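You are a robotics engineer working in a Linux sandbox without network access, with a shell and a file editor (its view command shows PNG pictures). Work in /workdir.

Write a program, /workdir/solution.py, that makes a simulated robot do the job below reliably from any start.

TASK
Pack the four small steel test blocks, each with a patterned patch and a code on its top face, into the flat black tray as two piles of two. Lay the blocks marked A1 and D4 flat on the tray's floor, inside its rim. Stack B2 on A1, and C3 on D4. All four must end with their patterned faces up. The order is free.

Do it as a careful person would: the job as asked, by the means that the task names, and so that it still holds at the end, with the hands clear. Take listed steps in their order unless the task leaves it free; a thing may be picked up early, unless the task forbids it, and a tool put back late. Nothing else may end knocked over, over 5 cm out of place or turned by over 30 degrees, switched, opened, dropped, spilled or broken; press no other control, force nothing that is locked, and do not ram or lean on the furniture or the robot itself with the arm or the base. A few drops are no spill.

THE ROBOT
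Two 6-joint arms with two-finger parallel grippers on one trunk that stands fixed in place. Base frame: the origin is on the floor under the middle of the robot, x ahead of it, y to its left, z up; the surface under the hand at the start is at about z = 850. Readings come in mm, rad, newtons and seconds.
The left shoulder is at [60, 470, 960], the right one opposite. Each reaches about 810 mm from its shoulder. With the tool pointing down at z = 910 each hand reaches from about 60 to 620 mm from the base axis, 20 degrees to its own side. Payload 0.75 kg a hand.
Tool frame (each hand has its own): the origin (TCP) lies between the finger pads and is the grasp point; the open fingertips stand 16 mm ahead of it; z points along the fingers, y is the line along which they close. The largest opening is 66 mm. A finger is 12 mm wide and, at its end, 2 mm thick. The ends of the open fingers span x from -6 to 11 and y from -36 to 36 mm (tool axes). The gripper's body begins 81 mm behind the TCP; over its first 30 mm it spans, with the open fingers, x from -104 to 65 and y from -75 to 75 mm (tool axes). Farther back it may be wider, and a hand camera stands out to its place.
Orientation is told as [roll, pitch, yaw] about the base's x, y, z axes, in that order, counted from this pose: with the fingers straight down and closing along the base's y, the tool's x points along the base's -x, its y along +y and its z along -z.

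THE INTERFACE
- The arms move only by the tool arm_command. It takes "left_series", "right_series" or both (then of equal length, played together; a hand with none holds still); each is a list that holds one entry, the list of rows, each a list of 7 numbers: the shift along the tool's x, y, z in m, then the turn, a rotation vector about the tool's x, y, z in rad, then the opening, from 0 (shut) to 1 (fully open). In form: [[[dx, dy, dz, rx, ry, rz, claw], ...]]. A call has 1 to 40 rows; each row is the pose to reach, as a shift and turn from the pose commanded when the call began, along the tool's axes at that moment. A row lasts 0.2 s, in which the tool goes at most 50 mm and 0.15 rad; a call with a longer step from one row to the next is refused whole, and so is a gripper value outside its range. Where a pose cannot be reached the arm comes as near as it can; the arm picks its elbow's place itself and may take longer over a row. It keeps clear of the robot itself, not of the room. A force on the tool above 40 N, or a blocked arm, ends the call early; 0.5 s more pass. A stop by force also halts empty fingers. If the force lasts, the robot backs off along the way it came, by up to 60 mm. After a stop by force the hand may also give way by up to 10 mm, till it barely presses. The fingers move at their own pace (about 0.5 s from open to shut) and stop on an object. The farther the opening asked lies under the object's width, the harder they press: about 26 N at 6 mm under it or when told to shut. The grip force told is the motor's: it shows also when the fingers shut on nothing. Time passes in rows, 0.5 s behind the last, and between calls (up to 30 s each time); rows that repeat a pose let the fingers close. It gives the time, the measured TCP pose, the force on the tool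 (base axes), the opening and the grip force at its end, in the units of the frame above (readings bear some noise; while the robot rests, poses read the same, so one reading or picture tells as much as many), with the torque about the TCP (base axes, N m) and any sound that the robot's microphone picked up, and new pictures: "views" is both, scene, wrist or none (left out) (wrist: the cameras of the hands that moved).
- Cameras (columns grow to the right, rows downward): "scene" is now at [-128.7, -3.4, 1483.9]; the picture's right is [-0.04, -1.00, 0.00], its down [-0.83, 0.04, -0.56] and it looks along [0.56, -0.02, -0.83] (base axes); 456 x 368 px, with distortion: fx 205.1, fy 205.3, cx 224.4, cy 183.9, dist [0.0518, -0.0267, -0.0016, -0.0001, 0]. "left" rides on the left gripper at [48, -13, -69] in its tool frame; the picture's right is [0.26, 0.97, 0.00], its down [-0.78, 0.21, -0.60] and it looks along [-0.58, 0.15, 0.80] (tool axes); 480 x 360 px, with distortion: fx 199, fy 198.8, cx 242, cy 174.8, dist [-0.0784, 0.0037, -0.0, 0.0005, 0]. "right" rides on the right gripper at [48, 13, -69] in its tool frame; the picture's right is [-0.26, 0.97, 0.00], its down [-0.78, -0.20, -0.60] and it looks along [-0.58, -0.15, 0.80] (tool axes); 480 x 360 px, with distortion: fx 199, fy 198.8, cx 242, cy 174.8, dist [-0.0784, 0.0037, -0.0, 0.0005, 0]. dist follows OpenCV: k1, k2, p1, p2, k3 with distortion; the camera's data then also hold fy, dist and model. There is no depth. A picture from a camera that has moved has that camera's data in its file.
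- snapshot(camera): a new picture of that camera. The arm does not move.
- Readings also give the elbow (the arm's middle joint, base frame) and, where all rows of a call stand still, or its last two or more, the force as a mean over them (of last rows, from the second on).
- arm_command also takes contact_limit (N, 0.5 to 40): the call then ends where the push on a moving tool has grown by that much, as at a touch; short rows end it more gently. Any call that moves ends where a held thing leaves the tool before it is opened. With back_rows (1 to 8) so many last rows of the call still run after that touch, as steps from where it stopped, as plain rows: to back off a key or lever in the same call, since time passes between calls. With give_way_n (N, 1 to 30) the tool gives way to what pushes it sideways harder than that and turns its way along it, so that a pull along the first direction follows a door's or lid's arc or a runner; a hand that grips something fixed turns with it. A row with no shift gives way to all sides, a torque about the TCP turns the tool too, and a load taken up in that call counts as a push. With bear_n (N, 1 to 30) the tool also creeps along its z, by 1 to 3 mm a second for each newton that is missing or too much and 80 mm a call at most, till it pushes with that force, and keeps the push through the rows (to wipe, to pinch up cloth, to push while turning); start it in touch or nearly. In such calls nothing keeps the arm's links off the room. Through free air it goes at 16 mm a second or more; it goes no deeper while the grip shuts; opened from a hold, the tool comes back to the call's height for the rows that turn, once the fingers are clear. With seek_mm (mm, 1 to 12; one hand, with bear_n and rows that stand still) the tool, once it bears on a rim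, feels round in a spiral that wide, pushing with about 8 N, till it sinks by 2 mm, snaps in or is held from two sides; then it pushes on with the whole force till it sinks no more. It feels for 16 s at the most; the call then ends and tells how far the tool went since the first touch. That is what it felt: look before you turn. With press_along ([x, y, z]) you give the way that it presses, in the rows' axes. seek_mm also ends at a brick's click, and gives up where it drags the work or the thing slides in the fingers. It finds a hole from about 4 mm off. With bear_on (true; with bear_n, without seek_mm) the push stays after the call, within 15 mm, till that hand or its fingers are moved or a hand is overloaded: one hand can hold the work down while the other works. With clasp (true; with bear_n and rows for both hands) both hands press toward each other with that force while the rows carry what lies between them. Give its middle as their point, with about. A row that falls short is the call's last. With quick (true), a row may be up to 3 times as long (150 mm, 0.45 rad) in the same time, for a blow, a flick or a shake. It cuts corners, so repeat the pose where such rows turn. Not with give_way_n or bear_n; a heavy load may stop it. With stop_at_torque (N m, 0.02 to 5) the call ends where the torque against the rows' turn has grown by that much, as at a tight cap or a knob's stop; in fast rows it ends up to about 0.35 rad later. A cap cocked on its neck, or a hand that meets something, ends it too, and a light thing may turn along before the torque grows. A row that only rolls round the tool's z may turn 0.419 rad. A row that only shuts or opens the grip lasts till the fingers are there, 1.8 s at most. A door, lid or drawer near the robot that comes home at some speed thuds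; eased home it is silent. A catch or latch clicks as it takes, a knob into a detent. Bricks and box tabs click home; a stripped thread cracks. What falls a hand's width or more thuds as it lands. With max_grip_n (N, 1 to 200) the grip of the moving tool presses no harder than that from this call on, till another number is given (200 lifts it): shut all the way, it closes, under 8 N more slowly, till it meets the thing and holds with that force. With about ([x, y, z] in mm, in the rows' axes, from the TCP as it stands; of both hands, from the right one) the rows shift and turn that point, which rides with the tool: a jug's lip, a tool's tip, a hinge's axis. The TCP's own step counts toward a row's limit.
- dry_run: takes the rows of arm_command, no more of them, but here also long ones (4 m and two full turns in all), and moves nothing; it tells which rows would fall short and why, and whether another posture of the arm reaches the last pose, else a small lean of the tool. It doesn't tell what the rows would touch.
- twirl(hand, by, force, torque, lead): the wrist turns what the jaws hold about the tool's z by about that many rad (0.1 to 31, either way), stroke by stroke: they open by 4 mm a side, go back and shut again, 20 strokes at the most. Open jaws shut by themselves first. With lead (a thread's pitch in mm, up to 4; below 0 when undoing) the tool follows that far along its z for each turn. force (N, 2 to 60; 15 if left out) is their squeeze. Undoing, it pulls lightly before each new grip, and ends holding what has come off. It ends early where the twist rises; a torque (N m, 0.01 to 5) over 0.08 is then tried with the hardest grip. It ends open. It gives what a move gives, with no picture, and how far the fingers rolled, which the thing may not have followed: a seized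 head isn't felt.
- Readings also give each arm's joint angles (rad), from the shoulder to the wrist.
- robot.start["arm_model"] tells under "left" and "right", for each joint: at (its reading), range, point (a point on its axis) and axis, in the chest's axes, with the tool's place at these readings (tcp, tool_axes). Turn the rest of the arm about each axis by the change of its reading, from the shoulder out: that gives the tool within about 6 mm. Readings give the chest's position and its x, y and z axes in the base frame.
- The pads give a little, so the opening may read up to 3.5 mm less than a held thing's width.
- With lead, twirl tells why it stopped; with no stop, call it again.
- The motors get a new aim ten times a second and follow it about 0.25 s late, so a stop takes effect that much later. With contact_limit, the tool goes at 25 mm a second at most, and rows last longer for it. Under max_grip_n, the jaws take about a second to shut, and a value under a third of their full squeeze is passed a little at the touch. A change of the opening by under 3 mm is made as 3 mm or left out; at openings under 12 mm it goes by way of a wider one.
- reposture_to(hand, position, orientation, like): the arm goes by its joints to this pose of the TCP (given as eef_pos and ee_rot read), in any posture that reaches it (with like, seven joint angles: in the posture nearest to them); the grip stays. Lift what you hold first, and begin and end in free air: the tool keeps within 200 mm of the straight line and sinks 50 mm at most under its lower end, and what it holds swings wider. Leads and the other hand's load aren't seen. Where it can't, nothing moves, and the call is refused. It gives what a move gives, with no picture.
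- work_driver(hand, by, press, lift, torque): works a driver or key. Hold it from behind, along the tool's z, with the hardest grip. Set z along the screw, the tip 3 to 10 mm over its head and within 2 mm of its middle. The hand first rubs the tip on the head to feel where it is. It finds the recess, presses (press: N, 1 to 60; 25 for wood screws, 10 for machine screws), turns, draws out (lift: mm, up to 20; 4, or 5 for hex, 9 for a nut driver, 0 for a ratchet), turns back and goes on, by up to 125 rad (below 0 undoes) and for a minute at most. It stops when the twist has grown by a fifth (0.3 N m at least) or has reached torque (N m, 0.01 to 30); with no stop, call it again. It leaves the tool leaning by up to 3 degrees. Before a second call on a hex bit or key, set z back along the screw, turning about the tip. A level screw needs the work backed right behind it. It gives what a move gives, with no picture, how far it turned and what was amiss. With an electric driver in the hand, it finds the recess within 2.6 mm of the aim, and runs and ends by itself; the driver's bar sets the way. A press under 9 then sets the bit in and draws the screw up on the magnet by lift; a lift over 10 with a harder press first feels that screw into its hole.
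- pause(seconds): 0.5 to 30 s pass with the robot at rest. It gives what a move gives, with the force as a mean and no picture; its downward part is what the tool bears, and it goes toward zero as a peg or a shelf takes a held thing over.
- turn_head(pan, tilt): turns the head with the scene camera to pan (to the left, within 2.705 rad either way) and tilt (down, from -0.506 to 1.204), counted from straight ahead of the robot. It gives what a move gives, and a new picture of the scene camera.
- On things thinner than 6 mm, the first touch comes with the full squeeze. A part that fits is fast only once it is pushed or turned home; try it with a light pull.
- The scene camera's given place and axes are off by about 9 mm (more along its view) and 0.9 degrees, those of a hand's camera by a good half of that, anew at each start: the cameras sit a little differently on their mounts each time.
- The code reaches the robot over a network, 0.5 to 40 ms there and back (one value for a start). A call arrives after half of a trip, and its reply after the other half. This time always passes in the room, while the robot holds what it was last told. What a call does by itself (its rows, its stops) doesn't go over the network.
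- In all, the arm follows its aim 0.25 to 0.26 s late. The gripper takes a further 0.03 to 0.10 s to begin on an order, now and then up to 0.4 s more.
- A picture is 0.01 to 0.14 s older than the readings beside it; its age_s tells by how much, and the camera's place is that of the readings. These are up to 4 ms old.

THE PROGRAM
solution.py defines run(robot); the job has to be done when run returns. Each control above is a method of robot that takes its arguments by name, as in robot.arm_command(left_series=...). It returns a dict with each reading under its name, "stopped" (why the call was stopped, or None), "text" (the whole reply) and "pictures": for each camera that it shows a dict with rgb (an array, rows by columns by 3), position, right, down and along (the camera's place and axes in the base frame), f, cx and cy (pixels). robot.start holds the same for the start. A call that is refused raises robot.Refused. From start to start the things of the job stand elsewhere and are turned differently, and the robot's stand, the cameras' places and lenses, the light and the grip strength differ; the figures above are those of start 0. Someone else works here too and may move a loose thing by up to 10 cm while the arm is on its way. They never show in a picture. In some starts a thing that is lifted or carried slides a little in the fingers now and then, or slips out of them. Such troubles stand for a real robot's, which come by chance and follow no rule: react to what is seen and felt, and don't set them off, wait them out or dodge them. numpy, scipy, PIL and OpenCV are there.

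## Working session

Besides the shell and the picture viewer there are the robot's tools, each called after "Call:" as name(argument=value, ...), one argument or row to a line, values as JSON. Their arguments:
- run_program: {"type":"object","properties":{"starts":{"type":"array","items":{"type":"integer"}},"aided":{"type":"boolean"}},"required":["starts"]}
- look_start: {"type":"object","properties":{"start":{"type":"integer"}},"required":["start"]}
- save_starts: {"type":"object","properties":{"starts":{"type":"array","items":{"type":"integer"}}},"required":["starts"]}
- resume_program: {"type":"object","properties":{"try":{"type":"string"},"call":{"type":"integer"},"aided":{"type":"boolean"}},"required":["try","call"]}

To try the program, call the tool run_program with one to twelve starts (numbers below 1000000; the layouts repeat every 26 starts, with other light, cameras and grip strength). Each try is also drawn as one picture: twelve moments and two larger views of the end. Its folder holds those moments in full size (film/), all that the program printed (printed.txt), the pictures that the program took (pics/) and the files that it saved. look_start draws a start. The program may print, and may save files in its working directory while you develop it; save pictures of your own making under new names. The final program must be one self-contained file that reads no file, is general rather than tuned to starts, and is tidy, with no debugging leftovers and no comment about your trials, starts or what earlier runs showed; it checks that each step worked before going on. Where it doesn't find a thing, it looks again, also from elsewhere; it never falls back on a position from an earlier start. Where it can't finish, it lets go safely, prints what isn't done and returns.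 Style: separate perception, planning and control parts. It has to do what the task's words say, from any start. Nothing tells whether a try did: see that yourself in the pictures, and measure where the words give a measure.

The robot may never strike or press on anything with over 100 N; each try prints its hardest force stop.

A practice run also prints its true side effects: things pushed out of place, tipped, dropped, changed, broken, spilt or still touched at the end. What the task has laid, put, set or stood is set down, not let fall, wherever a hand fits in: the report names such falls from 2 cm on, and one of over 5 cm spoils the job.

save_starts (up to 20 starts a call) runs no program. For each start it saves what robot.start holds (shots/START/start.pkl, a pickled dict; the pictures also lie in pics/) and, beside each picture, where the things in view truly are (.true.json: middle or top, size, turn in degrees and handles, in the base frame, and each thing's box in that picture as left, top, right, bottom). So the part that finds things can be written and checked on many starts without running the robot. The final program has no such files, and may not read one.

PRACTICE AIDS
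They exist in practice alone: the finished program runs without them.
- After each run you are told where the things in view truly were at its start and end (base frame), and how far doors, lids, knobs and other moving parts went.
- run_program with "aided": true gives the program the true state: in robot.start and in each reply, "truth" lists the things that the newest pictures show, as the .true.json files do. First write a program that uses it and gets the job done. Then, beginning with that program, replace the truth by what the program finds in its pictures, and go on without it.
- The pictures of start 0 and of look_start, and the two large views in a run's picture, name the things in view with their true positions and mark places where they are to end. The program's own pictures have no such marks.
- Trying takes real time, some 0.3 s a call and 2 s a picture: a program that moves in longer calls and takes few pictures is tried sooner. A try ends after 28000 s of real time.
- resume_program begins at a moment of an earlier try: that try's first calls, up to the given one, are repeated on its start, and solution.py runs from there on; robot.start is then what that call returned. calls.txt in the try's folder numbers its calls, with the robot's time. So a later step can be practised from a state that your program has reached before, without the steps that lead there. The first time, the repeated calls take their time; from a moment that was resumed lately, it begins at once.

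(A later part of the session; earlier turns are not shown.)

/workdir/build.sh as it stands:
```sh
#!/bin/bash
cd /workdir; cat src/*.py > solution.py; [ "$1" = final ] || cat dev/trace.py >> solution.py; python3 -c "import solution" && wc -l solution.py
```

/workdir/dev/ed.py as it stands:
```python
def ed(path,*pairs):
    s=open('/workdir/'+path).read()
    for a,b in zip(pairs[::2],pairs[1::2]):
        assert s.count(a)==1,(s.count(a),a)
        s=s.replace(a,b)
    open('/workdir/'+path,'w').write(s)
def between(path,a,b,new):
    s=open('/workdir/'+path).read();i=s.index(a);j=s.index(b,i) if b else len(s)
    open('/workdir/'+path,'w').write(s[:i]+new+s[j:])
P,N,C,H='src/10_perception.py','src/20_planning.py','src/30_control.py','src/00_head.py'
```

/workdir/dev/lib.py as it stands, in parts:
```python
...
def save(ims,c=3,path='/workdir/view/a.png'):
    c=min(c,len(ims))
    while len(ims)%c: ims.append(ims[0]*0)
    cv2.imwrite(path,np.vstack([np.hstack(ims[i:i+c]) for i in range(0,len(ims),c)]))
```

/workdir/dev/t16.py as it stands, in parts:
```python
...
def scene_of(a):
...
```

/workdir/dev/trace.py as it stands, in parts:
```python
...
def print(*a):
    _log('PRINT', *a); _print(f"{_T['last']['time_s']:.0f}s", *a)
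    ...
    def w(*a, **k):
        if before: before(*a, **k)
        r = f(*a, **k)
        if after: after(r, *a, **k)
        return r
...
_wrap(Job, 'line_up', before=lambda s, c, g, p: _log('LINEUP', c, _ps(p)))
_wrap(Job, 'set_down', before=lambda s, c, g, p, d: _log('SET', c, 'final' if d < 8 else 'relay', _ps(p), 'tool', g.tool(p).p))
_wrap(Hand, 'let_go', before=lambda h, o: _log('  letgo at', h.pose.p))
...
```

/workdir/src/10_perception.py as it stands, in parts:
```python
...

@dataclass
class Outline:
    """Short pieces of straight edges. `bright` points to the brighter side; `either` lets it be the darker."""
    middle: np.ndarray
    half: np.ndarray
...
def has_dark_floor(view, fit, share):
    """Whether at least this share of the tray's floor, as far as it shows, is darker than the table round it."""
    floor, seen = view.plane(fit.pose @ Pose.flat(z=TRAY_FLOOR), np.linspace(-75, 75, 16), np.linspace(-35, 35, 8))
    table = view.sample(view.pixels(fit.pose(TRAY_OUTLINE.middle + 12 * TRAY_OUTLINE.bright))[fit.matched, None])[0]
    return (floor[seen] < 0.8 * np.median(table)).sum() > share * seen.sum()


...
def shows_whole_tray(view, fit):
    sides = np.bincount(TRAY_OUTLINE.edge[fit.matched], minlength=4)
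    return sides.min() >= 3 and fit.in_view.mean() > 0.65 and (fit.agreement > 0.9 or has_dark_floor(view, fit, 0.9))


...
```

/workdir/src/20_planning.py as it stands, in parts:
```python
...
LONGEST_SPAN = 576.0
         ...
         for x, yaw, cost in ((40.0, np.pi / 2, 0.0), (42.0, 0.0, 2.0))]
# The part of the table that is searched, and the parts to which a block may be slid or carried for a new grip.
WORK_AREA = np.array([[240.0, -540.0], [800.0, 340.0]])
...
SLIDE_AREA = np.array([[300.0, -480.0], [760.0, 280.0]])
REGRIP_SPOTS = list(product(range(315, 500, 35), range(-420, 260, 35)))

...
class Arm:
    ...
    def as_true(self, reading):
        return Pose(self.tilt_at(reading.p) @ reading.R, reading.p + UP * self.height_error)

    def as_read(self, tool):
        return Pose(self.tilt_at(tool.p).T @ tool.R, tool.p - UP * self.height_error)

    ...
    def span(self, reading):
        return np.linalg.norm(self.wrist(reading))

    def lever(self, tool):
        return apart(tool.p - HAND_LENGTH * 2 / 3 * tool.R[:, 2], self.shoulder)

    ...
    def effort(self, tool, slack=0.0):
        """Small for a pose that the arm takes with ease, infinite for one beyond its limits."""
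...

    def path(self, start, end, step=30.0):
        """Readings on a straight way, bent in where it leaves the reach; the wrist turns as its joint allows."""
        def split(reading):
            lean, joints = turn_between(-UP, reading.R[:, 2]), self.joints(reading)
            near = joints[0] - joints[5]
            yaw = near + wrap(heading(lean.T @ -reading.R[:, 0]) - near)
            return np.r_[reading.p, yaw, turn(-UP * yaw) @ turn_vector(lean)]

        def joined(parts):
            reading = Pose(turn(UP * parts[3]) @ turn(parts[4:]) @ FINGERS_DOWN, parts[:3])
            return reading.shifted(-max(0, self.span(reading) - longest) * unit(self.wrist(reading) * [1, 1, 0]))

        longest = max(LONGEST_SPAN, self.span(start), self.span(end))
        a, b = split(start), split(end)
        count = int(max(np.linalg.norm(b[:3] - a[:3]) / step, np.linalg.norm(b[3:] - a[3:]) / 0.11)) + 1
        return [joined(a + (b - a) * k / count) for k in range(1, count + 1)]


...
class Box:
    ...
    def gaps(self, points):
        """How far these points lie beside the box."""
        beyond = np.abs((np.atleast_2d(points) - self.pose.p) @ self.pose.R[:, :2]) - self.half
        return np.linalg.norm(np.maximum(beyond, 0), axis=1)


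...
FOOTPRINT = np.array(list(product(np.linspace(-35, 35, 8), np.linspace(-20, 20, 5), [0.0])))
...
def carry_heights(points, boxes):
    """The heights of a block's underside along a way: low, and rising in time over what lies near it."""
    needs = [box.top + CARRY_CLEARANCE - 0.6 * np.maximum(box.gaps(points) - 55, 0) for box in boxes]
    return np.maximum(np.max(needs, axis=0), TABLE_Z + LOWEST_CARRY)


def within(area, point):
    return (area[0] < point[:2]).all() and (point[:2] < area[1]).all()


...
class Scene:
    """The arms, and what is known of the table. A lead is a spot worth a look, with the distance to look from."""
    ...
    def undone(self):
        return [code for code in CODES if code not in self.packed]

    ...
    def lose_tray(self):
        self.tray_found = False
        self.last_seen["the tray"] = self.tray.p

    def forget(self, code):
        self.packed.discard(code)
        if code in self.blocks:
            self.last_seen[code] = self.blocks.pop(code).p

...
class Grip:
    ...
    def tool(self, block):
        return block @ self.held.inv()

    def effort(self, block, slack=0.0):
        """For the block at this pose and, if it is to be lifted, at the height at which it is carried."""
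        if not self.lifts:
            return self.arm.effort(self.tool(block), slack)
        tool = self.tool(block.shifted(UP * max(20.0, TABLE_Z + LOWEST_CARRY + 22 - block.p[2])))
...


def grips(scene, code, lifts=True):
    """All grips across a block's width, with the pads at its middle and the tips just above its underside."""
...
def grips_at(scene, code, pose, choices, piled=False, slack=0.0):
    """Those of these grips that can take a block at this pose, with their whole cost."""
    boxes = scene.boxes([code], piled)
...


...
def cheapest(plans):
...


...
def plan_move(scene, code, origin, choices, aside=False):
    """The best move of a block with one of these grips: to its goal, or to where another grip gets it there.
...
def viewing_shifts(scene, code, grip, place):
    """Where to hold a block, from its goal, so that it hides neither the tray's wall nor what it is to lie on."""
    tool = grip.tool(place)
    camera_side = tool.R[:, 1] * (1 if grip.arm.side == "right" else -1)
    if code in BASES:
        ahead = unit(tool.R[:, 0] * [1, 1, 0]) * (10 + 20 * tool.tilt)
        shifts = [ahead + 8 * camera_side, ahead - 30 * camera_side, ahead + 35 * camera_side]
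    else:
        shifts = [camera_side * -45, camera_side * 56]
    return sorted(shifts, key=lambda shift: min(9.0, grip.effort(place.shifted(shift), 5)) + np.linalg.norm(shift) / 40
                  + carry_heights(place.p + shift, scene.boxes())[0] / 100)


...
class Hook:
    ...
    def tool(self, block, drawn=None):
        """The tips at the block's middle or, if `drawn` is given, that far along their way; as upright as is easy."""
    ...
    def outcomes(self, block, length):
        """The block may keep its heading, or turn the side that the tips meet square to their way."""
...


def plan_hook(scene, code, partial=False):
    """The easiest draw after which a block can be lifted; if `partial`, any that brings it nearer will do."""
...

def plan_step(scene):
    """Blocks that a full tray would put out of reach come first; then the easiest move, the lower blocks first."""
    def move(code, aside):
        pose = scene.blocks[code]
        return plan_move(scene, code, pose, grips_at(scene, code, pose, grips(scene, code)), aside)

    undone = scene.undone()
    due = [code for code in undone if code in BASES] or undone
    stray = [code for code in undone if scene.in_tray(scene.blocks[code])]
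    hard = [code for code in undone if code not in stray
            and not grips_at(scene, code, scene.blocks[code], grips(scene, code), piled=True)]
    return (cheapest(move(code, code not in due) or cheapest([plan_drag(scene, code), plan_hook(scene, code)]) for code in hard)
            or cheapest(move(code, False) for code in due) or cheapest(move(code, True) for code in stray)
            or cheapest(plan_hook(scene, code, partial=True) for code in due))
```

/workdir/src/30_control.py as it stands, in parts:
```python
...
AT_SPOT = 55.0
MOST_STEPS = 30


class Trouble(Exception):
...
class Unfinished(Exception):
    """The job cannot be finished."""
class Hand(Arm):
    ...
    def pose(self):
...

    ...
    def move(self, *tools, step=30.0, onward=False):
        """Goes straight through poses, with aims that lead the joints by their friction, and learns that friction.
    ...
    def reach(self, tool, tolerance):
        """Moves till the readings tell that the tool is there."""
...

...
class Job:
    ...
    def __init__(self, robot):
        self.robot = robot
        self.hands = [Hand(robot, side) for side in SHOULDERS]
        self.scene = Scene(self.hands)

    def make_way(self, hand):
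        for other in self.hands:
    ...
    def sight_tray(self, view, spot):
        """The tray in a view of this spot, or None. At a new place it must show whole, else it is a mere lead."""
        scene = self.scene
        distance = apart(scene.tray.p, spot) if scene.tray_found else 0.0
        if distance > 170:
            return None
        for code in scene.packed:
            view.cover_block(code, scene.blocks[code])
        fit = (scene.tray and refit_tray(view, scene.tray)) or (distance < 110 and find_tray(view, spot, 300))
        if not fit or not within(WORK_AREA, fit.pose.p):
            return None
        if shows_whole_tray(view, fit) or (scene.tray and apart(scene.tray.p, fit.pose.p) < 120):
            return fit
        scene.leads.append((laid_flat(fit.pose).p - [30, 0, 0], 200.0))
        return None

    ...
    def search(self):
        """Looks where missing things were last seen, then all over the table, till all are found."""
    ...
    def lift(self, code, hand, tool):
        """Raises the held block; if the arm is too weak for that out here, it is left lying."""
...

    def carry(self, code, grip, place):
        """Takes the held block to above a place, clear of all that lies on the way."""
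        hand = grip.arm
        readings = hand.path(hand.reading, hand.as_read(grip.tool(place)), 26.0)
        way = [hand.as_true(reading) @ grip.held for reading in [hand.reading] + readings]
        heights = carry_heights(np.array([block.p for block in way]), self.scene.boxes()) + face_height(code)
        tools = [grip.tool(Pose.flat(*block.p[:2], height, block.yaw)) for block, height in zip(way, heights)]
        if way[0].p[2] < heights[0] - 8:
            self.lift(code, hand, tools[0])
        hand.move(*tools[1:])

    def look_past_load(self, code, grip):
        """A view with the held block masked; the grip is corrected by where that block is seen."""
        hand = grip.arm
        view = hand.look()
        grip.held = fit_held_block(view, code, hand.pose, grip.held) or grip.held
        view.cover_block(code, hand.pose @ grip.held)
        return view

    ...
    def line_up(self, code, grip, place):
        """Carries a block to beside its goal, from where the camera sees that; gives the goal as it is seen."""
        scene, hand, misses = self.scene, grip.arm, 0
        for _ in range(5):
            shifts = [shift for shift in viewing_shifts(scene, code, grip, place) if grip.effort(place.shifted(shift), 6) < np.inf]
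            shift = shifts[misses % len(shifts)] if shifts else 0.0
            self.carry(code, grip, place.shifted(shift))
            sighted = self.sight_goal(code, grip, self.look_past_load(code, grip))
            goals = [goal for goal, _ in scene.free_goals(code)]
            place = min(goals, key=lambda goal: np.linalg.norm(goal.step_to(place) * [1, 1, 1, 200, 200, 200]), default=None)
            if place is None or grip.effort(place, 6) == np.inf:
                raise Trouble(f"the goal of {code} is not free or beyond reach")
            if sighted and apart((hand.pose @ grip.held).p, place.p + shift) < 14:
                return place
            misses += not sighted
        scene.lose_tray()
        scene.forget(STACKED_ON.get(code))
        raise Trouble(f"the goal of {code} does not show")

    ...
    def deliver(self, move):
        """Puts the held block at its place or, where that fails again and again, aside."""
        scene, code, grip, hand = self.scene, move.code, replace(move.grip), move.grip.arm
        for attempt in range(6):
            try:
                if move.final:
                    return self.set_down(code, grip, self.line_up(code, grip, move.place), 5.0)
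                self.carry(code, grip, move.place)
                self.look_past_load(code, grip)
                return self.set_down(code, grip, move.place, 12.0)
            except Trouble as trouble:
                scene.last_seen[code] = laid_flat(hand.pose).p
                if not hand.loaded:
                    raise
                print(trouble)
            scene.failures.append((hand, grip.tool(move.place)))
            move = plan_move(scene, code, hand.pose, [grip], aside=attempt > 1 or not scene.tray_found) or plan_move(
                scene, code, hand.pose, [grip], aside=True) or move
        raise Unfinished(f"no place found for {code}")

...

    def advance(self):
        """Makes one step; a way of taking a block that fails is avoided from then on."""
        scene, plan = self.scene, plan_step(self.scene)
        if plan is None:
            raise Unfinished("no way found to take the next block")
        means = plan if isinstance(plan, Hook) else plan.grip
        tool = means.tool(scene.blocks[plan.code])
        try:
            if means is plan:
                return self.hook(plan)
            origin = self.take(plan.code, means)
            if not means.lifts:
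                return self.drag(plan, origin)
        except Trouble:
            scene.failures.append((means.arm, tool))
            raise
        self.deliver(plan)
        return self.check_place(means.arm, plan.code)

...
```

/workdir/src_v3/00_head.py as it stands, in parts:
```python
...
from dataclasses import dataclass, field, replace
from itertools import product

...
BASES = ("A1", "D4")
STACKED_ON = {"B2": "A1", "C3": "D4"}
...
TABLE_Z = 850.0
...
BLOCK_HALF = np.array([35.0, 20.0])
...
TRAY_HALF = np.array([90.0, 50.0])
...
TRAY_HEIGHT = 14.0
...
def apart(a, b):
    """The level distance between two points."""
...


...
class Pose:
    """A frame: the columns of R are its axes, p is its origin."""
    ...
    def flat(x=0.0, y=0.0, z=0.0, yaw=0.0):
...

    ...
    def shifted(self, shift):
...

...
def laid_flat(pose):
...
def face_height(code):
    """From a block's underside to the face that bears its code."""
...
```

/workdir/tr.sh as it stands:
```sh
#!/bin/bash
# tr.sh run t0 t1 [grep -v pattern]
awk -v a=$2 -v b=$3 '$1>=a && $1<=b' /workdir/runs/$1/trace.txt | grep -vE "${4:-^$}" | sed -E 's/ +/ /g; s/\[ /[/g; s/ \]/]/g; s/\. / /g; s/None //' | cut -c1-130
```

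View /workdir/view/a.png

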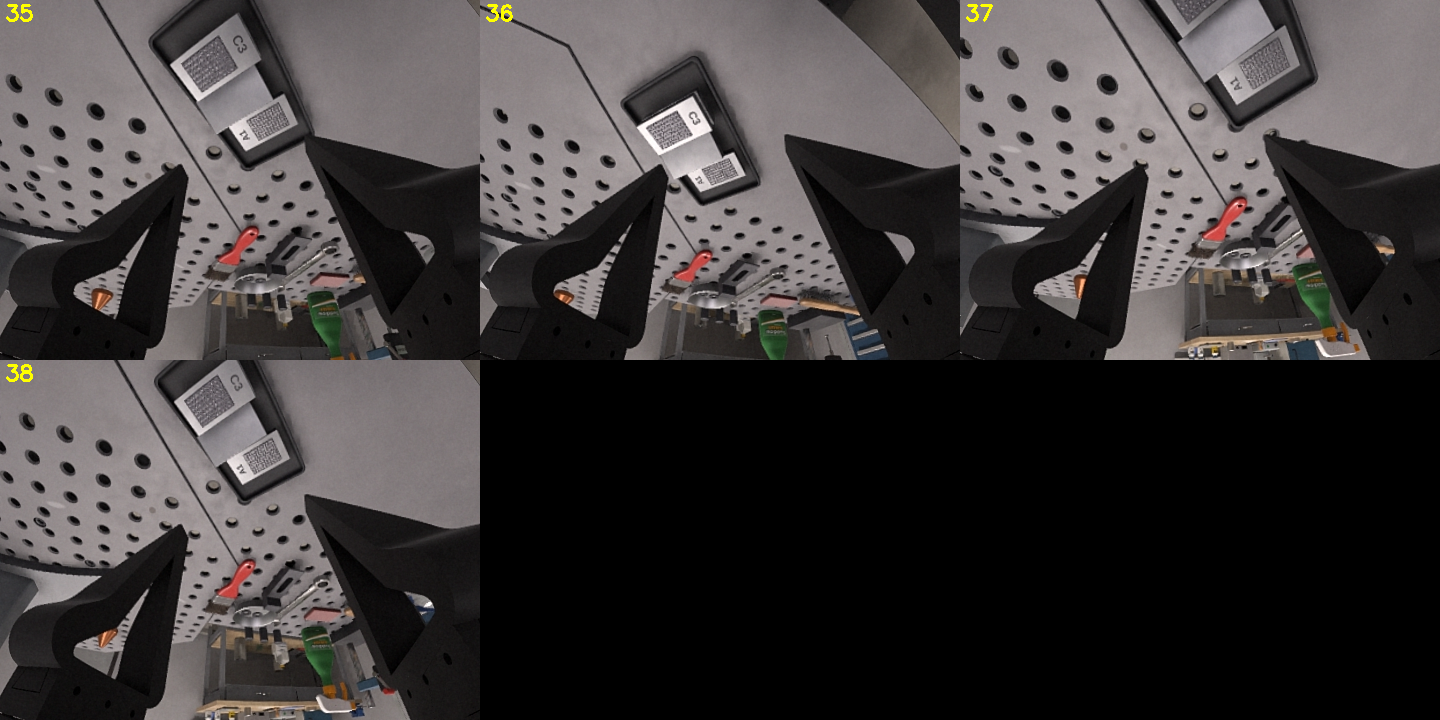

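```bash
cd /workdir && for f in runs/*/trace.txt; do grep -E "taken|slipped|held " $f | awk -v f=$f '/taken/{t=$1; p=$0} /slipped/{printf "%s slip at %s, %.1f s after grip\n", f, $1, $1-t}'; done; grep -c taken runs/*/trace.txt | awk -F: '{s+=$2} END{print s, "grips"}'; grep -h " held " runs/01[3-6]*/trace.txt | sed -E 's/[][]/ /g' | awk '{if ($3=="None" || $3*$3+($5+2)*($5+2)>25) print}' | head -20;  ./tr.sh 016_start5 105 160 "crept|level"
```

```text
runs/008_start4/trace.txt slip at 127.0, 20.7 s after grip
runs/008_start4/trace.txt slip at 145.7, 2.0 s after grip
runs/014_start4/trace.txt slip at 170.9, 5.5 s after grip
runs/014_start4/trace.txt slip at 361.2, 7.1 s after grip
runs/014_start4/trace.txt slip at 534.9, 2.0 s after grip
runs/016_start15/trace.txt slip at 116.3, 4.0 s after grip
runs/016_start15/trace.txt slip at 213.5, 3.4 s after grip
runs/016_start15/trace.txt slip at 271.4, 3.8 s after grip
144 grips
 128.6     held  2.9 0.2 7.6    1.3 -3.6  0.1 
 309.4     held  3.1 0.4 2.1    0.  -1.5 -0.2 
  80.4     held   6.  -0.1 -1.2    0.2 -3.9  0.2 
  45.8     held   0.6 -0.1  4.5   -0.3  0.5  0.3 
 574.2     held   2.6 -0.1  7.1   -0.5 -2.7 -0.  
 174.0     held   2.6 -0.3  3.6    0.1 -1.7  0.1 
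  90.4     held  -0.9 -0.1  8.5   -0.5  1.1  0.2 
 271.3     held   1.  -0.   3.4   -1.5 -0.   0.1 
 106.1 move l [344.7 137 908.4] err [-2.2 -2.9 1.6] [-0.2 0 -0.5] span 411 F 6 Fz 6
 106.8 look 16 l [342.9 134.2 909.2] 
 106.8 block A1 [362.8 137.1 863.] y8.3 t0.2 view 1.00 agr 1.00 r ([356.0, 130.0, 857.0], -174.0, 0)
 109.5 move l [360.1 136.8 882.5] err [0.1 -1.6 1.4] [-0.2 -0.1 0.1] span 413 F 12 Fz 3
 110.3 move l [360.1 136.8 872.5] err [1 -1.8 0.4] [-0.3 -0.3 -0.3] span 410 F 7 Fz 6
 111.0 move l [360.1 136.8 872.5] err [0.8 -0.9 -0.8] [-0.2 -0.1 -0.2] span 409 F 11 Fz -0
 112.4 taken [360.7 138.2 871.8] 39.7 33.4 ([356.0, 133.0, 857.0], -174.0, 0)
 112.4 LINEUP A1 [300.9 -86.3 865.5] y-118.8 t0.0
 113.6 move l L [360.7 138.2 904.5] err [0.8 -0.6 2.7] [-0.7 -0.2 0.7] span 417 F 12 Fz -12
 119.3 move l L [305.1 -62 904.5] err [0.4 -1.4 0.8] [-0.2 -0.4 -0.3] span 545 F 23 Fz -3
 120.0 look 17 l [305.2 -63.5 905.4] 
 120.0 held [0.4 0.2 -2.8] [0.3 -0.1 -0.]
 120.0 refit D4 D4 [378.3 -116.4 865.9] y62.1 t1.2 view 0.79 agr 0.92 ([376.0, -120.0, 862.0], -119.0, 0)
 120.0 tray [335.4 -98.5 850.7] y152.6 t2.3 view 0.44 agr 1.00 ([336.0, -104.0, 857.0], 151.0, 0)
 120.0 SET A1 final [303.4 -83.9 865.5] y-117.5 t0.0 tool [303.7 -82.8 873.3]
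 122.9 move l L [303.7 -82.8 893.3] err [1.1 0.1 1.9] [0.3 -0.6 -0.2] span 560 F 25 Fz -4
 123.8 move l L [303.7 -82.8 878.3] err [0.8 -1.1 1.9] [-0.3 -0.5 -0.] span 556 F 4 Fz 3
 124.5 move l Lo [303.7 -82.8 875.8] err [0.9 -1.6 3.2] [-0.4 -0.4 -0.] span 557 F 4 Fz 4
 125.2 move l Lo [303.7 -82.8 873.3] err [0.9 -2.5 5.7] [-0.6 -0.5 -0.] span 556 F 6 Fz 5
 125.2 PRINT A1 was not borne at the expected height
 125.2 LINEUP A1 [303.4 -83.9 865.5] y-117.5 t0.0
 126.8 move l L [304.7 -85.4 904.9] err [2.5 -0 0.5] [0.2 -0.5 -0.] span 565 F 12 Fz -12
 127.7 move l L [306 -61 902.3] err [0.4 -1.5 3.5] [-0.2 -0.2 -0.1] span 545 F 28 Fz -5
 128.4 look 18 l [306.5 -62.3 906.1] 
 128.4 held [0 0 0.] [0.2 -0 -0.1]
 128.4 refit D4 D4 [379.2 -117.3 868.3] y62.3 t0.2 view 0.71 agr 0.88 ([376.0, -120.0, 862.0], -119.0, 0)
 128.4 tray [336.4 -99.5 852.7] y152.6 t1.4 view 0.46 agr 1.00 ([336.0, -104.0, 857.0], 151.0, 0)
 128.4 SET A1 final [303.6 -84.4 865.5] y-117.2 t0.0 tool [303.9 -83.4 873.3]
 131.1 move l L [303.9 -83.4 893.3] err [-1.1 1.1 -1.5] [0 -0.1 -0.1] span 557 F 25 Fz -4
 132.0 move l L [303.9 -83.4 878.3] err [-0.8 -1.5 1.] [-0.2 -0 -0.2] span 557 F 8 Fz 6
 132.7 move l Lo [303.9 -83.4 875.8] err [-0.7 -2 3.3] [-0.4 0.1 -0.3] span 557 F 8 Fz 6
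 133.5 move l Lo [303.9 -83.4 873.3] err [-0.4 -2.5 5.7] [-0.6 0.1 -0.1] span 557 F 9 Fz 9
 133.5 PRINT A1 was not borne at the expected height
 133.5 LINEUP A1 [303.6 -84.4 865.5] y-117.2 t0.0
 140.8 move l L [303.5 -86 904.2] err [2.1 -0.1 0.7] [0.1 -0.3 0.2] span 564 F 10 Fz -10
 141.7 move l L [306.1 -61.6 902.3] err [-0.1 -1 1.2] [0 -0.5 -0.3] span 544 F 28 Fz -4
 142.4 look 19 l [305.8 -62.2 903.3] 
 142.4 held [0 -0.1 -0.] [0.3 0.1 0.1]
 142.4 refit D4 D4 [379.4 -117.8 868.4] y62.5 t0.1 view 0.67 agr 0.84 ([376.0, -120.0, 862.0], -119.0, 0)
 142.4 tray [336.1 -99.9 852.6] y152.9 t1.1 view 0.44 agr 1.00 ([336.0, -104.0, 857.0], 152.0, 0)
 142.4 SET A1 final [303.8 -85.2 865.5] y-117.1 t0.0 tool [304.1 -84.1 873.3]
 144.9 move l L [304.1 -84.1 893.3] err [0.6 1.8 -1.] [0.1 -0 -0.2] span 557 F 26 Fz -4
 145.9 move l L [304.1 -84.1 878.3] err [-1.6 -0.9 1.3] [-0.2 0.1 0.] span 555 F 8 Fz 6
 146.6 move l Lo [304.1 -84.1 875.8] err [-1.4 -1.5 3.7] [-0.5 0 0.] span 555 F 8 Fz 7
 147.3 move l Lo [304.1 -84.1 873.3] err [-1.5 -2.2 6.1] [-0.6 0.1 0.1] span 555 F 10 Fz 9
 147.3 PRINT A1 was not borne at the expected height
 153.2 move l L [302.6 -86.4 903.5] err [1.2 0.3 -0.3] [-0.2 0 0.2] span 560 F 11 Fz -11
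 155.2 move l L [350.3 36 902.3] err [-0.4 -1.1 -0.4] [0.1 0.1 -0.2] span 500 F 22 Fz -7
 155.9 look 20 l [349.9 35.6 901.7] 
 155.9 held [0 0.1 -0.2] [-0.5 0 0.2]
 155.9 SET A1 relay [350 35 862.5] y-120.0 t0.0 tool [350.2 36 870.2]
 157.2 move l L [350.2 36 897.2] err [-1.5 0.4 -3.1] [0.1 0.4 -0.] span 499 F 3 Fz 2
 157.9 move l L [350.2 36 897.2] err [1.3 -0.5 -1.3] [0.1 -0 0.3] span 500 F 12 Fz -12
 158.8 move l L [350.2 36 882.2] err [-0.7 0.7 -2.4] [0.2 0.3 -0.] span 496 F 4 Fz 3
 159.5 move l Lo [350.2 36 879.7] err [-0.8 0.2 -2.4] [0.3 0.2 -0.] span 496 F 4 Fz 3
```

```bash
cd /workdir && python3 - <<'E'
import re,glob,numpy as np
for kind in('final','relay'):
  out={}
  for f in sorted(glob.glob('runs/01[3-9]*/trace.txt')):
    cur=None;last=None
    for l in open(f):
        m=re.search(r'SET (\w\w) (\w+) .*tool \[(.*)\]',l)
        if m: cur=(m[1],float(m[3].split()[2])) if m[2]==kind else None
        m=re.search(r'move . Lo \[(.*?)\] err \[(.*?)\]',l)
        if m: last=float(m[1].split()[2])+float(m[2].split()[2])
        if cur and('letgo' in l or 'not borne' in l): out.setdefault(cur[0] in('A1','D4'),[]).append(round(last-cur[1],1));cur=None
  for k,v in out.items(): print(kind,'base' if k else 'top',np.mean(v).round(1),np.std(v).round(1),sorted(v))
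E
```

```text
final base 1.4 2.4 [-1.9, -1.5, -1.2, -1.1, -0.9, -0.9, -0.8, -0.5, -0.5, -0.4, -0.4, -0.4, -0.4, -0.2, -0.1, -0.1, -0.1, 0.3, 0.4, 0.5, 0.6, 0.6, 1.3, 1.3, 1.5, 1.7, 2.0, 2.1, 2.1, 2.1, 2.3, 2.4, 3.4, 3.4, 3.4, 3.7, 5.4, 5.7, 5.7, 6.1, 9.4]
final top 0.3 0.9 [-2.1, -1.8, -0.6, -0.6, -0.4, -0.2, 0.0, 0.0, 0.2, 0.2, 0.3, 0.3, 0.3, 0.4, 0.4, 0.5, 0.6, 0.6, 0.7, 0.8, 0.8, 1.0, 1.1, 1.2, 1.2, 1.2, 2.2]
relay base 1.5 2.0 [-1.4, -0.2, 0.0, 0.9, 1.6, 1.7, 1.7, 4.3, 5.2]
relay top 1.0 2.8 [-2.8, -0.9, -0.6, -0.5, 1.6, 4.5, 5.4]
```

```bash
cd /workdir && PYTHONPATH=dev python3 - <<'E'
from ed import *
ed(P,'''    return sides.min() >= 3 and fit.in_view.mean() > 0.65 and (fit.agreement > 0.9 or has_dark_floor(view, fit, 0.9))''',
'''    return (sides.min() >= 3 and fit.in_view.mean() > 0.65 and fit.distance < 340
            and (fit.agreement > 0.9 or has_dark_floor(view, fit, 0.9)))''')
ed(N,'''    def path(self, start, end, step=30.0):
        """Readings on a straight way, bent in where it leaves the reach; the wrist turns as its joint allows."""''',
'''    def path(self, start, end, step=30.0, via=()):
        """Readings on a way of straight legs, bent in where it leaves the reach; the wrist turns as its joint allows."""''',
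'''        count = int(max(np.linalg.norm(b[:3] - a[:3]) / step, np.linalg.norm(b[3:] - a[3:]) / 0.11)) + 1
        return [joined(a + (b - a) * k / count) for k in range(1, count + 1)]''',
'''        corners = np.array([point[:2] for point in (a, *via, b)])
        marks = np.cumsum(np.linalg.norm(np.diff(corners, axis=0, prepend=corners[:1]), axis=1) + 1e-6)
        count = int(max(np.hypot(marks[-1], b[2] - a[2]) / step, np.linalg.norm(b[3:] - a[3:]) / 0.11)) + 1
        shares = np.arange(1, count + 1) / count
        stations = a + np.outer(shares, b - a)
        stations[:, :2] = np.transpose([np.interp(shares * marks[-1], marks, column) for column in corners.T])
        return [joined(station) for station in stations]''',
'''def within(area''','''def hazard(poses, boxes):
    """How badly a block would land if it were lost at these poses: the higher the thing under it, the worse."""
    points = np.vstack([pose(FOOTPRINT) for pose in poses])
    return sum((box.gaps(points).reshape(len(poses), -1).min(1) < 8).sum() * ((box.top - TABLE_Z) / TRAY_HEIGHT) ** 3
               for box in boxes)


def within(area''',
'''REGRIP_SPOTS =''','''CARRY_AREA = np.array([[280.0, -500.0], [570.0, 280.0]])
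ROUND_THE_TRAY = np.array([(x, y, 0.0) for x, y in product((-140, -40, 40, 140), (-100, 100))])
REGRIP_SPOTS =''',
'''# The part of the table that is searched, and the parts to which a block may be slid or carried for a new grip.''',
'''# The parts of the table that are searched, that a block may slide on, and that it may be carried over by choice.''',
'''    return sorted(shifts, key=lambda shift: min(9.0, grip.effort(place.shifted(shift), 5)) + np.linalg.norm(shift) / 40
                  + carry_heights(place.p + shift, scene.boxes())[0] / 100)
''','''    boxes = scene.boxes([STACKED_ON.get(code)])
    costs = [grip.effort(place.shifted(shift), 6) + np.linalg.norm(shift) / 40 + hazard([place.shifted(shift)], boxes)
             for shift in shifts]
    return [shifts[k] for k in np.argsort(costs) if costs[k] < np.inf]


def plan_route(scene, code, grip, start, place):
    """Tool poses from above the reading `start` to above a place: low, and rather round things than over them."""
    def way(via):
        readings = [start] + arm.path(start, arm.as_read(grip.tool(place)), 26.0, via)
        blocks = [arm.as_true(reading) @ grip.held for reading in readings]
        heights = carry_heights(np.array([block.p for block in blocks]), boxes) + face_height(code)
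        return [Pose.flat(*block.p[:2], height, block.yaw) for block, height in zip(blocks, heights)]

    def cost(blocks):
        return sum(apart(a.p, b.p) for a, b in zip(blocks, blocks[1:])) / 50 + hazard(blocks, boxes)

    def strain(blocks):
        return max(max(arm.span(arm.as_read(tool)) - LONGEST_SPAN, arm.lever(tool) - arm.longest_lever, 0)
                   + 100 * (arm.effort(tool, 20) == np.inf) for tool in map(grip.tool, blocks))

    arm, boxes = grip.arm, scene.boxes()
    corners = [corner for corner in scene.tray(ROUND_THE_TRAY) if within(CARRY_AREA, corner)]
    straight, *others = [way(via) for count in range(3) for via in permutations(corners, count)]
    allowed = strain(straight) + 6
    best = next(blocks for blocks in sorted([straight] + others, key=cost) if strain(blocks) < allowed)
    return [grip.tool(block) for block in best]
''',
'''            or cheapest(plan_hook(scene, code, partial=True) for code in due))''',
'''            or cheapest(plan_hook(scene, code, partial=True) for code in due if code in hard))''')
ed(H,'import product','import permutations, product')
between(C,'    def carry(','    def look_past_load','''    def carry(self, code, grip, place):
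        hand = grip.arm
        lifted, *way = plan_route(self.scene, code, grip, hand.reading, place)
        if hand.pose.p[2] < lifted.p[2] - 8:
            self.lift(code, hand, lifted)
        hand.move(*way)

''')
ed(C,'''            shifts = [shift for shift in viewing_shifts(scene, code, grip, place) if grip.effort(place.shifted(shift), 6) < np.inf]
''','''            shifts = viewing_shifts(scene, code, grip, place)
''',
'''        if shows_whole_tray(view, fit) or (scene.tray and apart(scene.tray.p, fit.pose.p) < 120):
            return fit
        scene.leads.append((laid_flat(fit.pose).p - [30, 0, 0], 200.0))
        return None''','''        if scene.tray and apart(scene.tray.p, fit.pose.p) < 120 or not scene.tray_found and shows_whole_tray(view, fit):
            return fit
        scene.leads.append((laid_flat(fit.pose).p - [30, 0, 0], 200.0))
        return None''',
'''self.line_up(code, grip, move.place), 5.0)''','''self.line_up(code, grip, move.place), 8.0 if code in BASES else 5.0)''',
'''        if plan is None:
            raise Unfinished("no way found to take the next block")
''','''        if plan is None:
            return self.doubt_all()
''',
'''    def advance(self):''','''    def doubt_all(self):
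        """With no way left, all is looked for anew, a few times at most."""
        self.doubts += 1
        if self.doubts > MOST_DOUBTS:
            raise Unfinished("no way found to take the next block")
        self.scene.lose_tray()
        for code in self.scene.undone():
            self.scene.forget(code)

    def advance(self):''',
'''        self.scene = Scene(self.hands)
''','''        self.scene = Scene(self.hands)
        self.doubts = 0
''','MOST_STEPS = 30\n','MOST_STEPS = 30\nMOST_DOUBTS = 2\n')
E
sed -i "s/'final' if d < 8/'final' if d < 10/" dev/trace.py
./build.sh; cat > dev/t37.py <<'E'
"""draws planned carry routes"""
from t16 import *
ims=[]
for a in sys.argv[1:]:
    sc,cl=scene_of(a);im=np.full((430,560,3),255,np.uint8);tt=0
    def px(p): p=np.atleast_2d(p);return np.c_[(300-p[:,1])*.7,(800-p[:,0])*.7].astype(np.int32)
    def rect(pose,h,col,w=1): cv2.polylines(im,[px(pose([[h[0]*a,h[1]*b,0] for a,b in((1,1),(1,-1),(-1,-1),(-1,1))]))],True,col,w)
    rect(sc.tray,TRAY_HALF,(0,0,0),2)
    for k,p in sc.blocks.items(): rect(p,BLOCK_HALF,(160,160,160))
    for step in range(16):
        if not sc.undone(): break
        m=plan_step(sc);c=m.code;p=sc.blocks[c];col=dict(A1=(0,0,255),B2=(0,160,255),C3=(255,160,0),D4=(255,0,0))[c]
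        if isinstance(m,Move):
            if m.grip.lifts:
                sc.blocks.pop(c);sh=(viewing_shifts(sc,c,m.grip,m.place)+[np.zeros(3)])[0] if m.final else np.zeros(3)
                t0=time.time();way=[t@m.grip.held for t in plan_route(sc,c,m.grip,m.grip.tool(p),m.place.shifted(sh))];tt=max(tt,time.time()-t0)
                cv2.polylines(im,[px(np.array([w.p for w in way]+[m.place.p]))],False,col,2);rect(way[-1],BLOCK_HALF,col)
                cv2.putText(im,f'{step}{c}{m.grip.arm.side[0]} z{max(w.p[2] for w in way)-850-face_height(c):.0f}',tuple(px(p.p)[0]),0,.45,(0,0,0))
            sc.blocks[c]=m.place
            if m.final: sc.packed.add(c)
        else: sc.blocks[c]=m.outcomes(p,m.length)[1]
    cv2.putText(im,f'{a} {tt:.1f}s',(5,20),0,.6,(0,0,0));ims.append(im[60:400])
save(ims,3)
E
python3 dev/t37.py 3 6 7 10 12 15 16 20 24
```

```text
1743 solution.py
```

View /workdir/view/a.png

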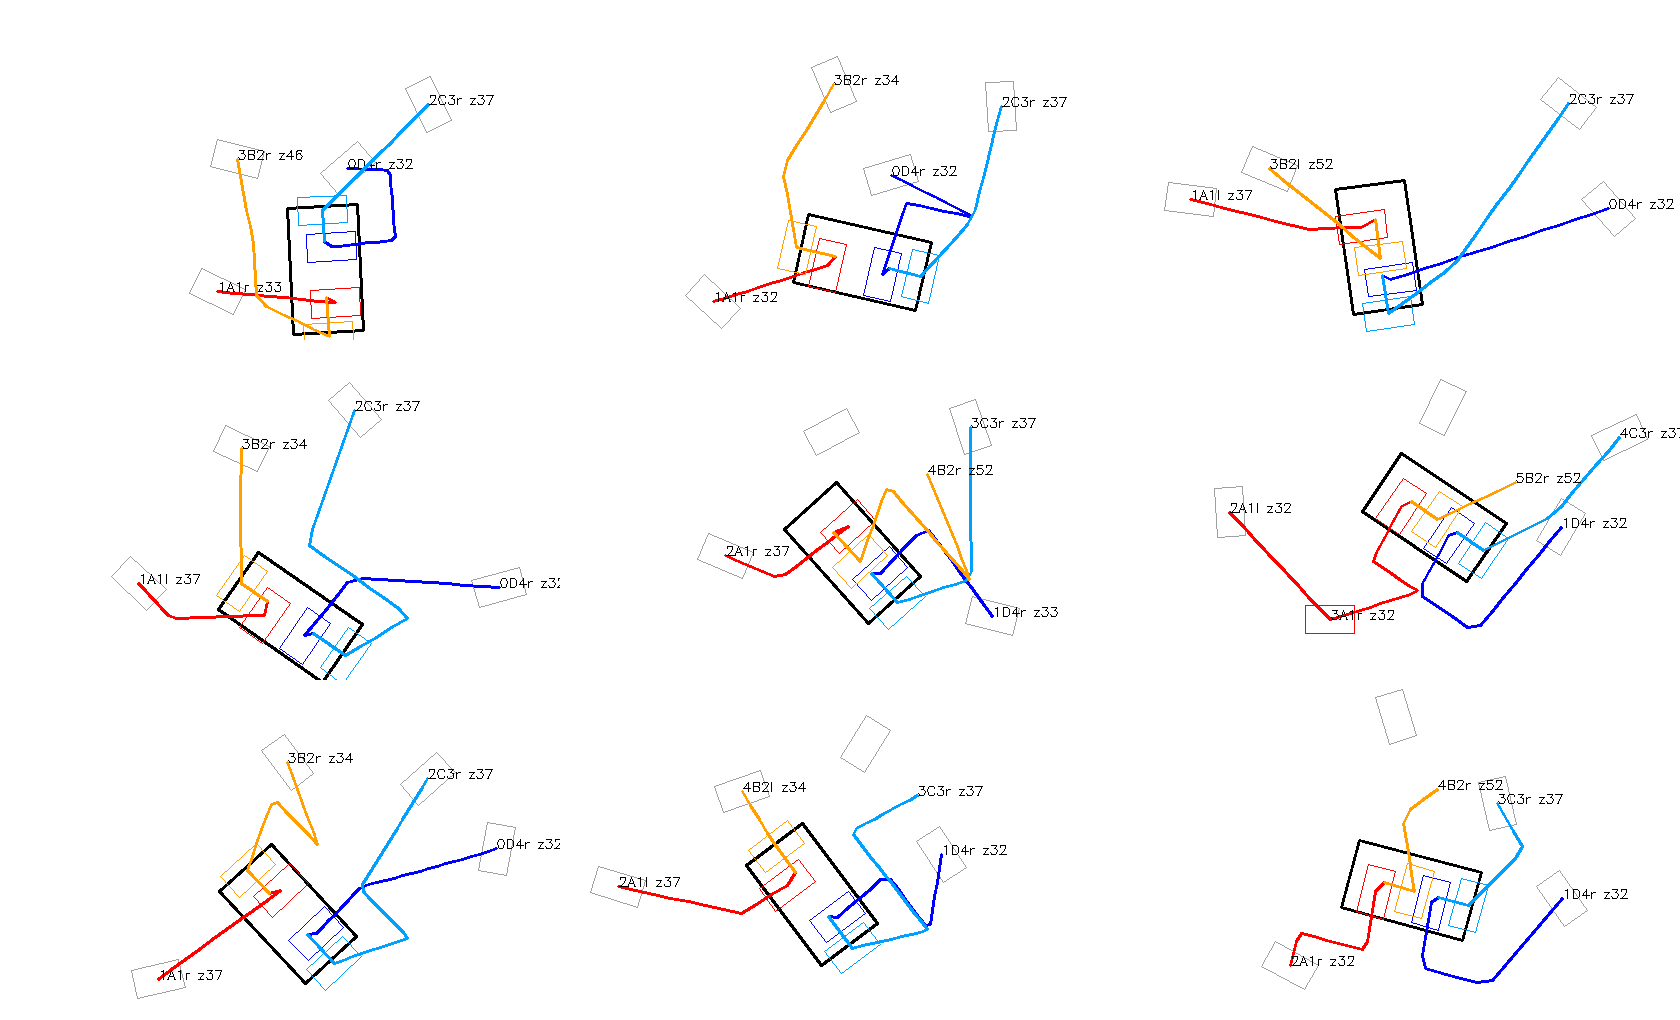

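```bash
cd /workdir && PYTHONPATH=dev python3 - <<'E'
from ed import *
between(N,'        corners = np.array([point[:2] for point in (a, *via, b)])','\n\n@dataclass\nclass Box','''        marks = np.cumsum([apart(*leg) + 1e-6 for leg in zip([a, *via], via)])
        stations = [a, *(np.r_[point[:2], (a + (b - a) * mark / marks[-1])[2:]] for point, mark in zip(via, marks)), b]
        readings = []
        for a, b in zip(stations, stations[1:]):
            count = int(max(np.linalg.norm(b[:3] - a[:3]) / step, np.linalg.norm(b[3:] - a[3:]) / 0.11)) + 1
            readings += [joined(a + (b - a) * k / count) for k in range(1, count + 1)]
        return readings
''')
ed(N,'''        """Readings on a way of straight legs, bent in where it leaves the reach; the wrist turns as its joint allows."""''',
'''        """Readings on a way of straight legs, bent in where it leaves the reach.

        The wrist turns the way that its joint allows, and is done with that at the last of the points `via`.
        """''',
'zip(blocks, blocks[1:])) / 50','zip(blocks, blocks[1:])) / 25')
between(N,'def plan_step','@@@' if 0 else '    undone = scene.undone()','''def urgency(scene, move):
    """High for a move that is best made while the other pile is still low."""
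    shifts = viewing_shifts(scene, move.code, move.grip, move.place)
    return not move.final, not shifts or apart(move.place.p + shifts[0], scene.tray.p) < apart(move.place.p, scene.tray.p), -move.cost


def plan_step(scene):
    """Blocks that a full tray would put out of reach come first, then the lower blocks, then the upper ones."""
    def move(code, aside):
        pose = scene.blocks[code]
        return plan_move(scene, code, pose, grips_at(scene, code, pose, grips(scene, code)), aside)

    def best_move():
        moves = [found for code in due if (found := move(code, False))]
        return cheapest(moves) if due[0] in BASES else max(moves, key=lambda found: urgency(scene, found), default=None)

''')
ed(N,'or cheapest(move(code, False) for code in due) or','or best_move() or')
E
./build.sh; python3 dev/t37.py 3 6 7 10 12 15 16 20 24
```

```text
1756 solution.py
```

View /workdir/view/a.png

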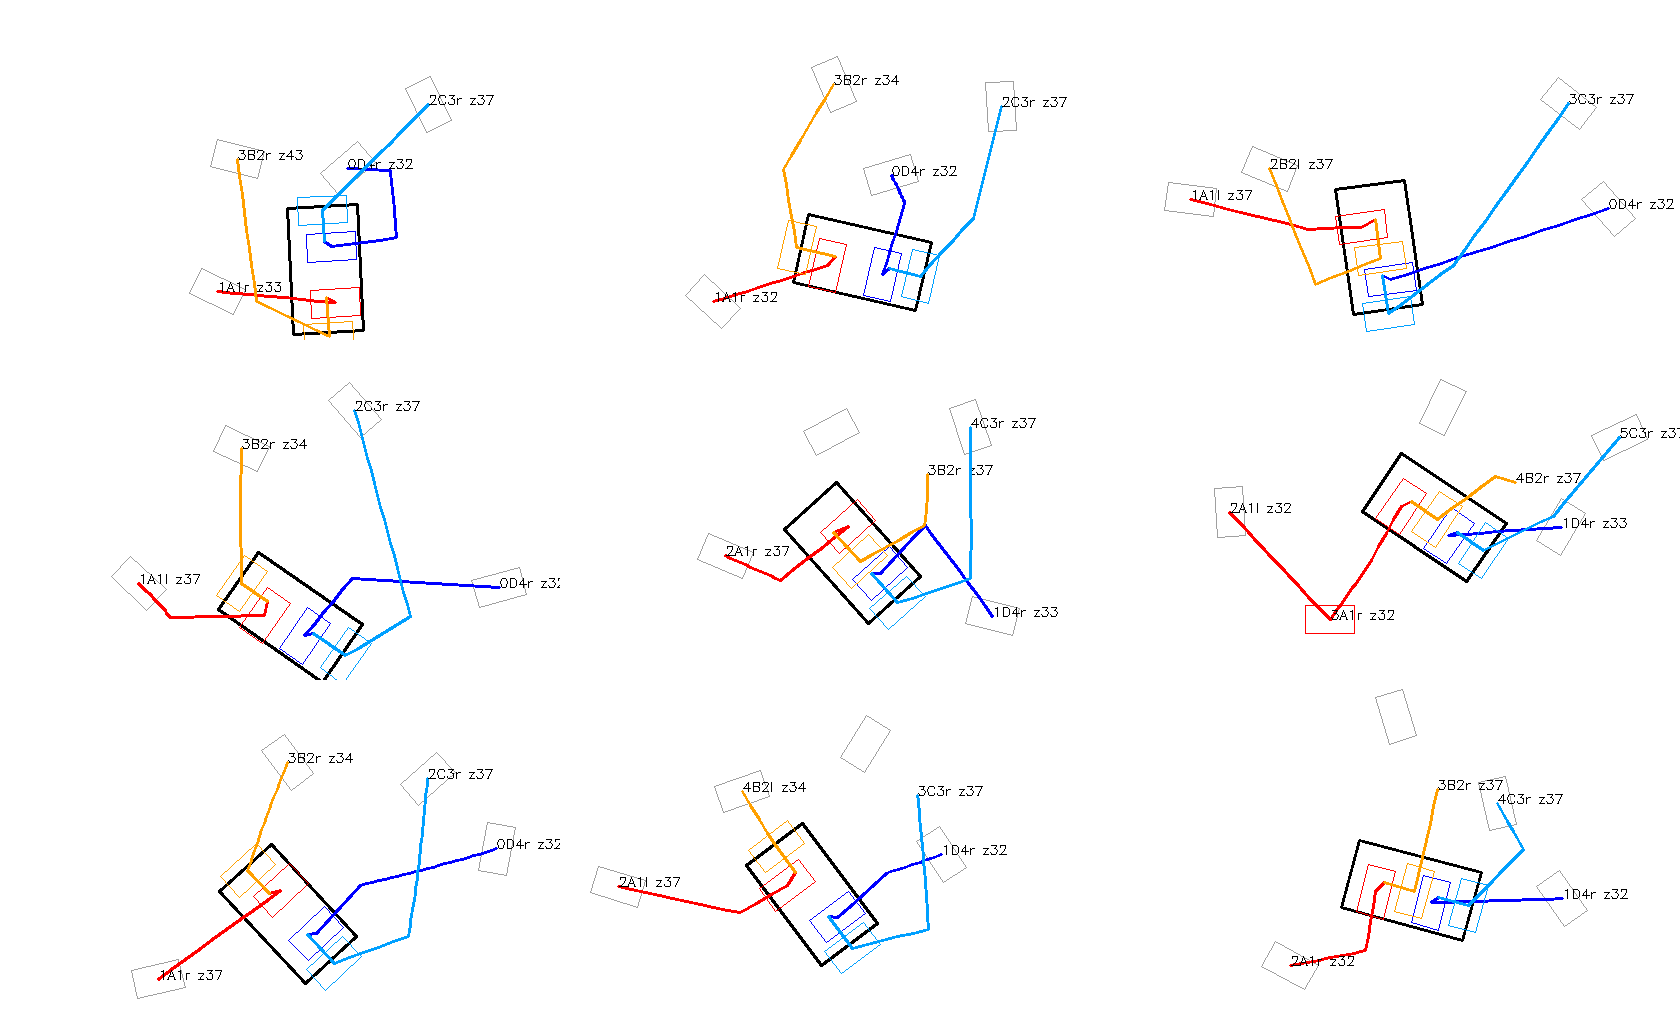

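```bash
cd /workdir && PYTHONPATH=dev python3 - <<'E'
from ed import *
ed(N,'''    return sum((box.gaps(points).reshape(len(poses), -1).min(1) < 8).sum() * ((box.top - TABLE_Z) / TRAY_HEIGHT) ** 3
               for box in boxes)''','''    near_edge = sum(pose.p[0] < NEAR_EDGE_X for pose in poses)
    return 10 * near_edge + sum(((box.top - TABLE_Z) / TRAY_HEIGHT) ** 3
                                * (box.gaps(points).reshape(len(poses), -1).min(1) < 8).sum() for box in boxes)''',
'ROUND_THE_TRAY =','NEAR_EDGE_X = 255.0\nROUND_THE_TRAY =')
E
./build.sh
```

```text
1758 solution.py
```

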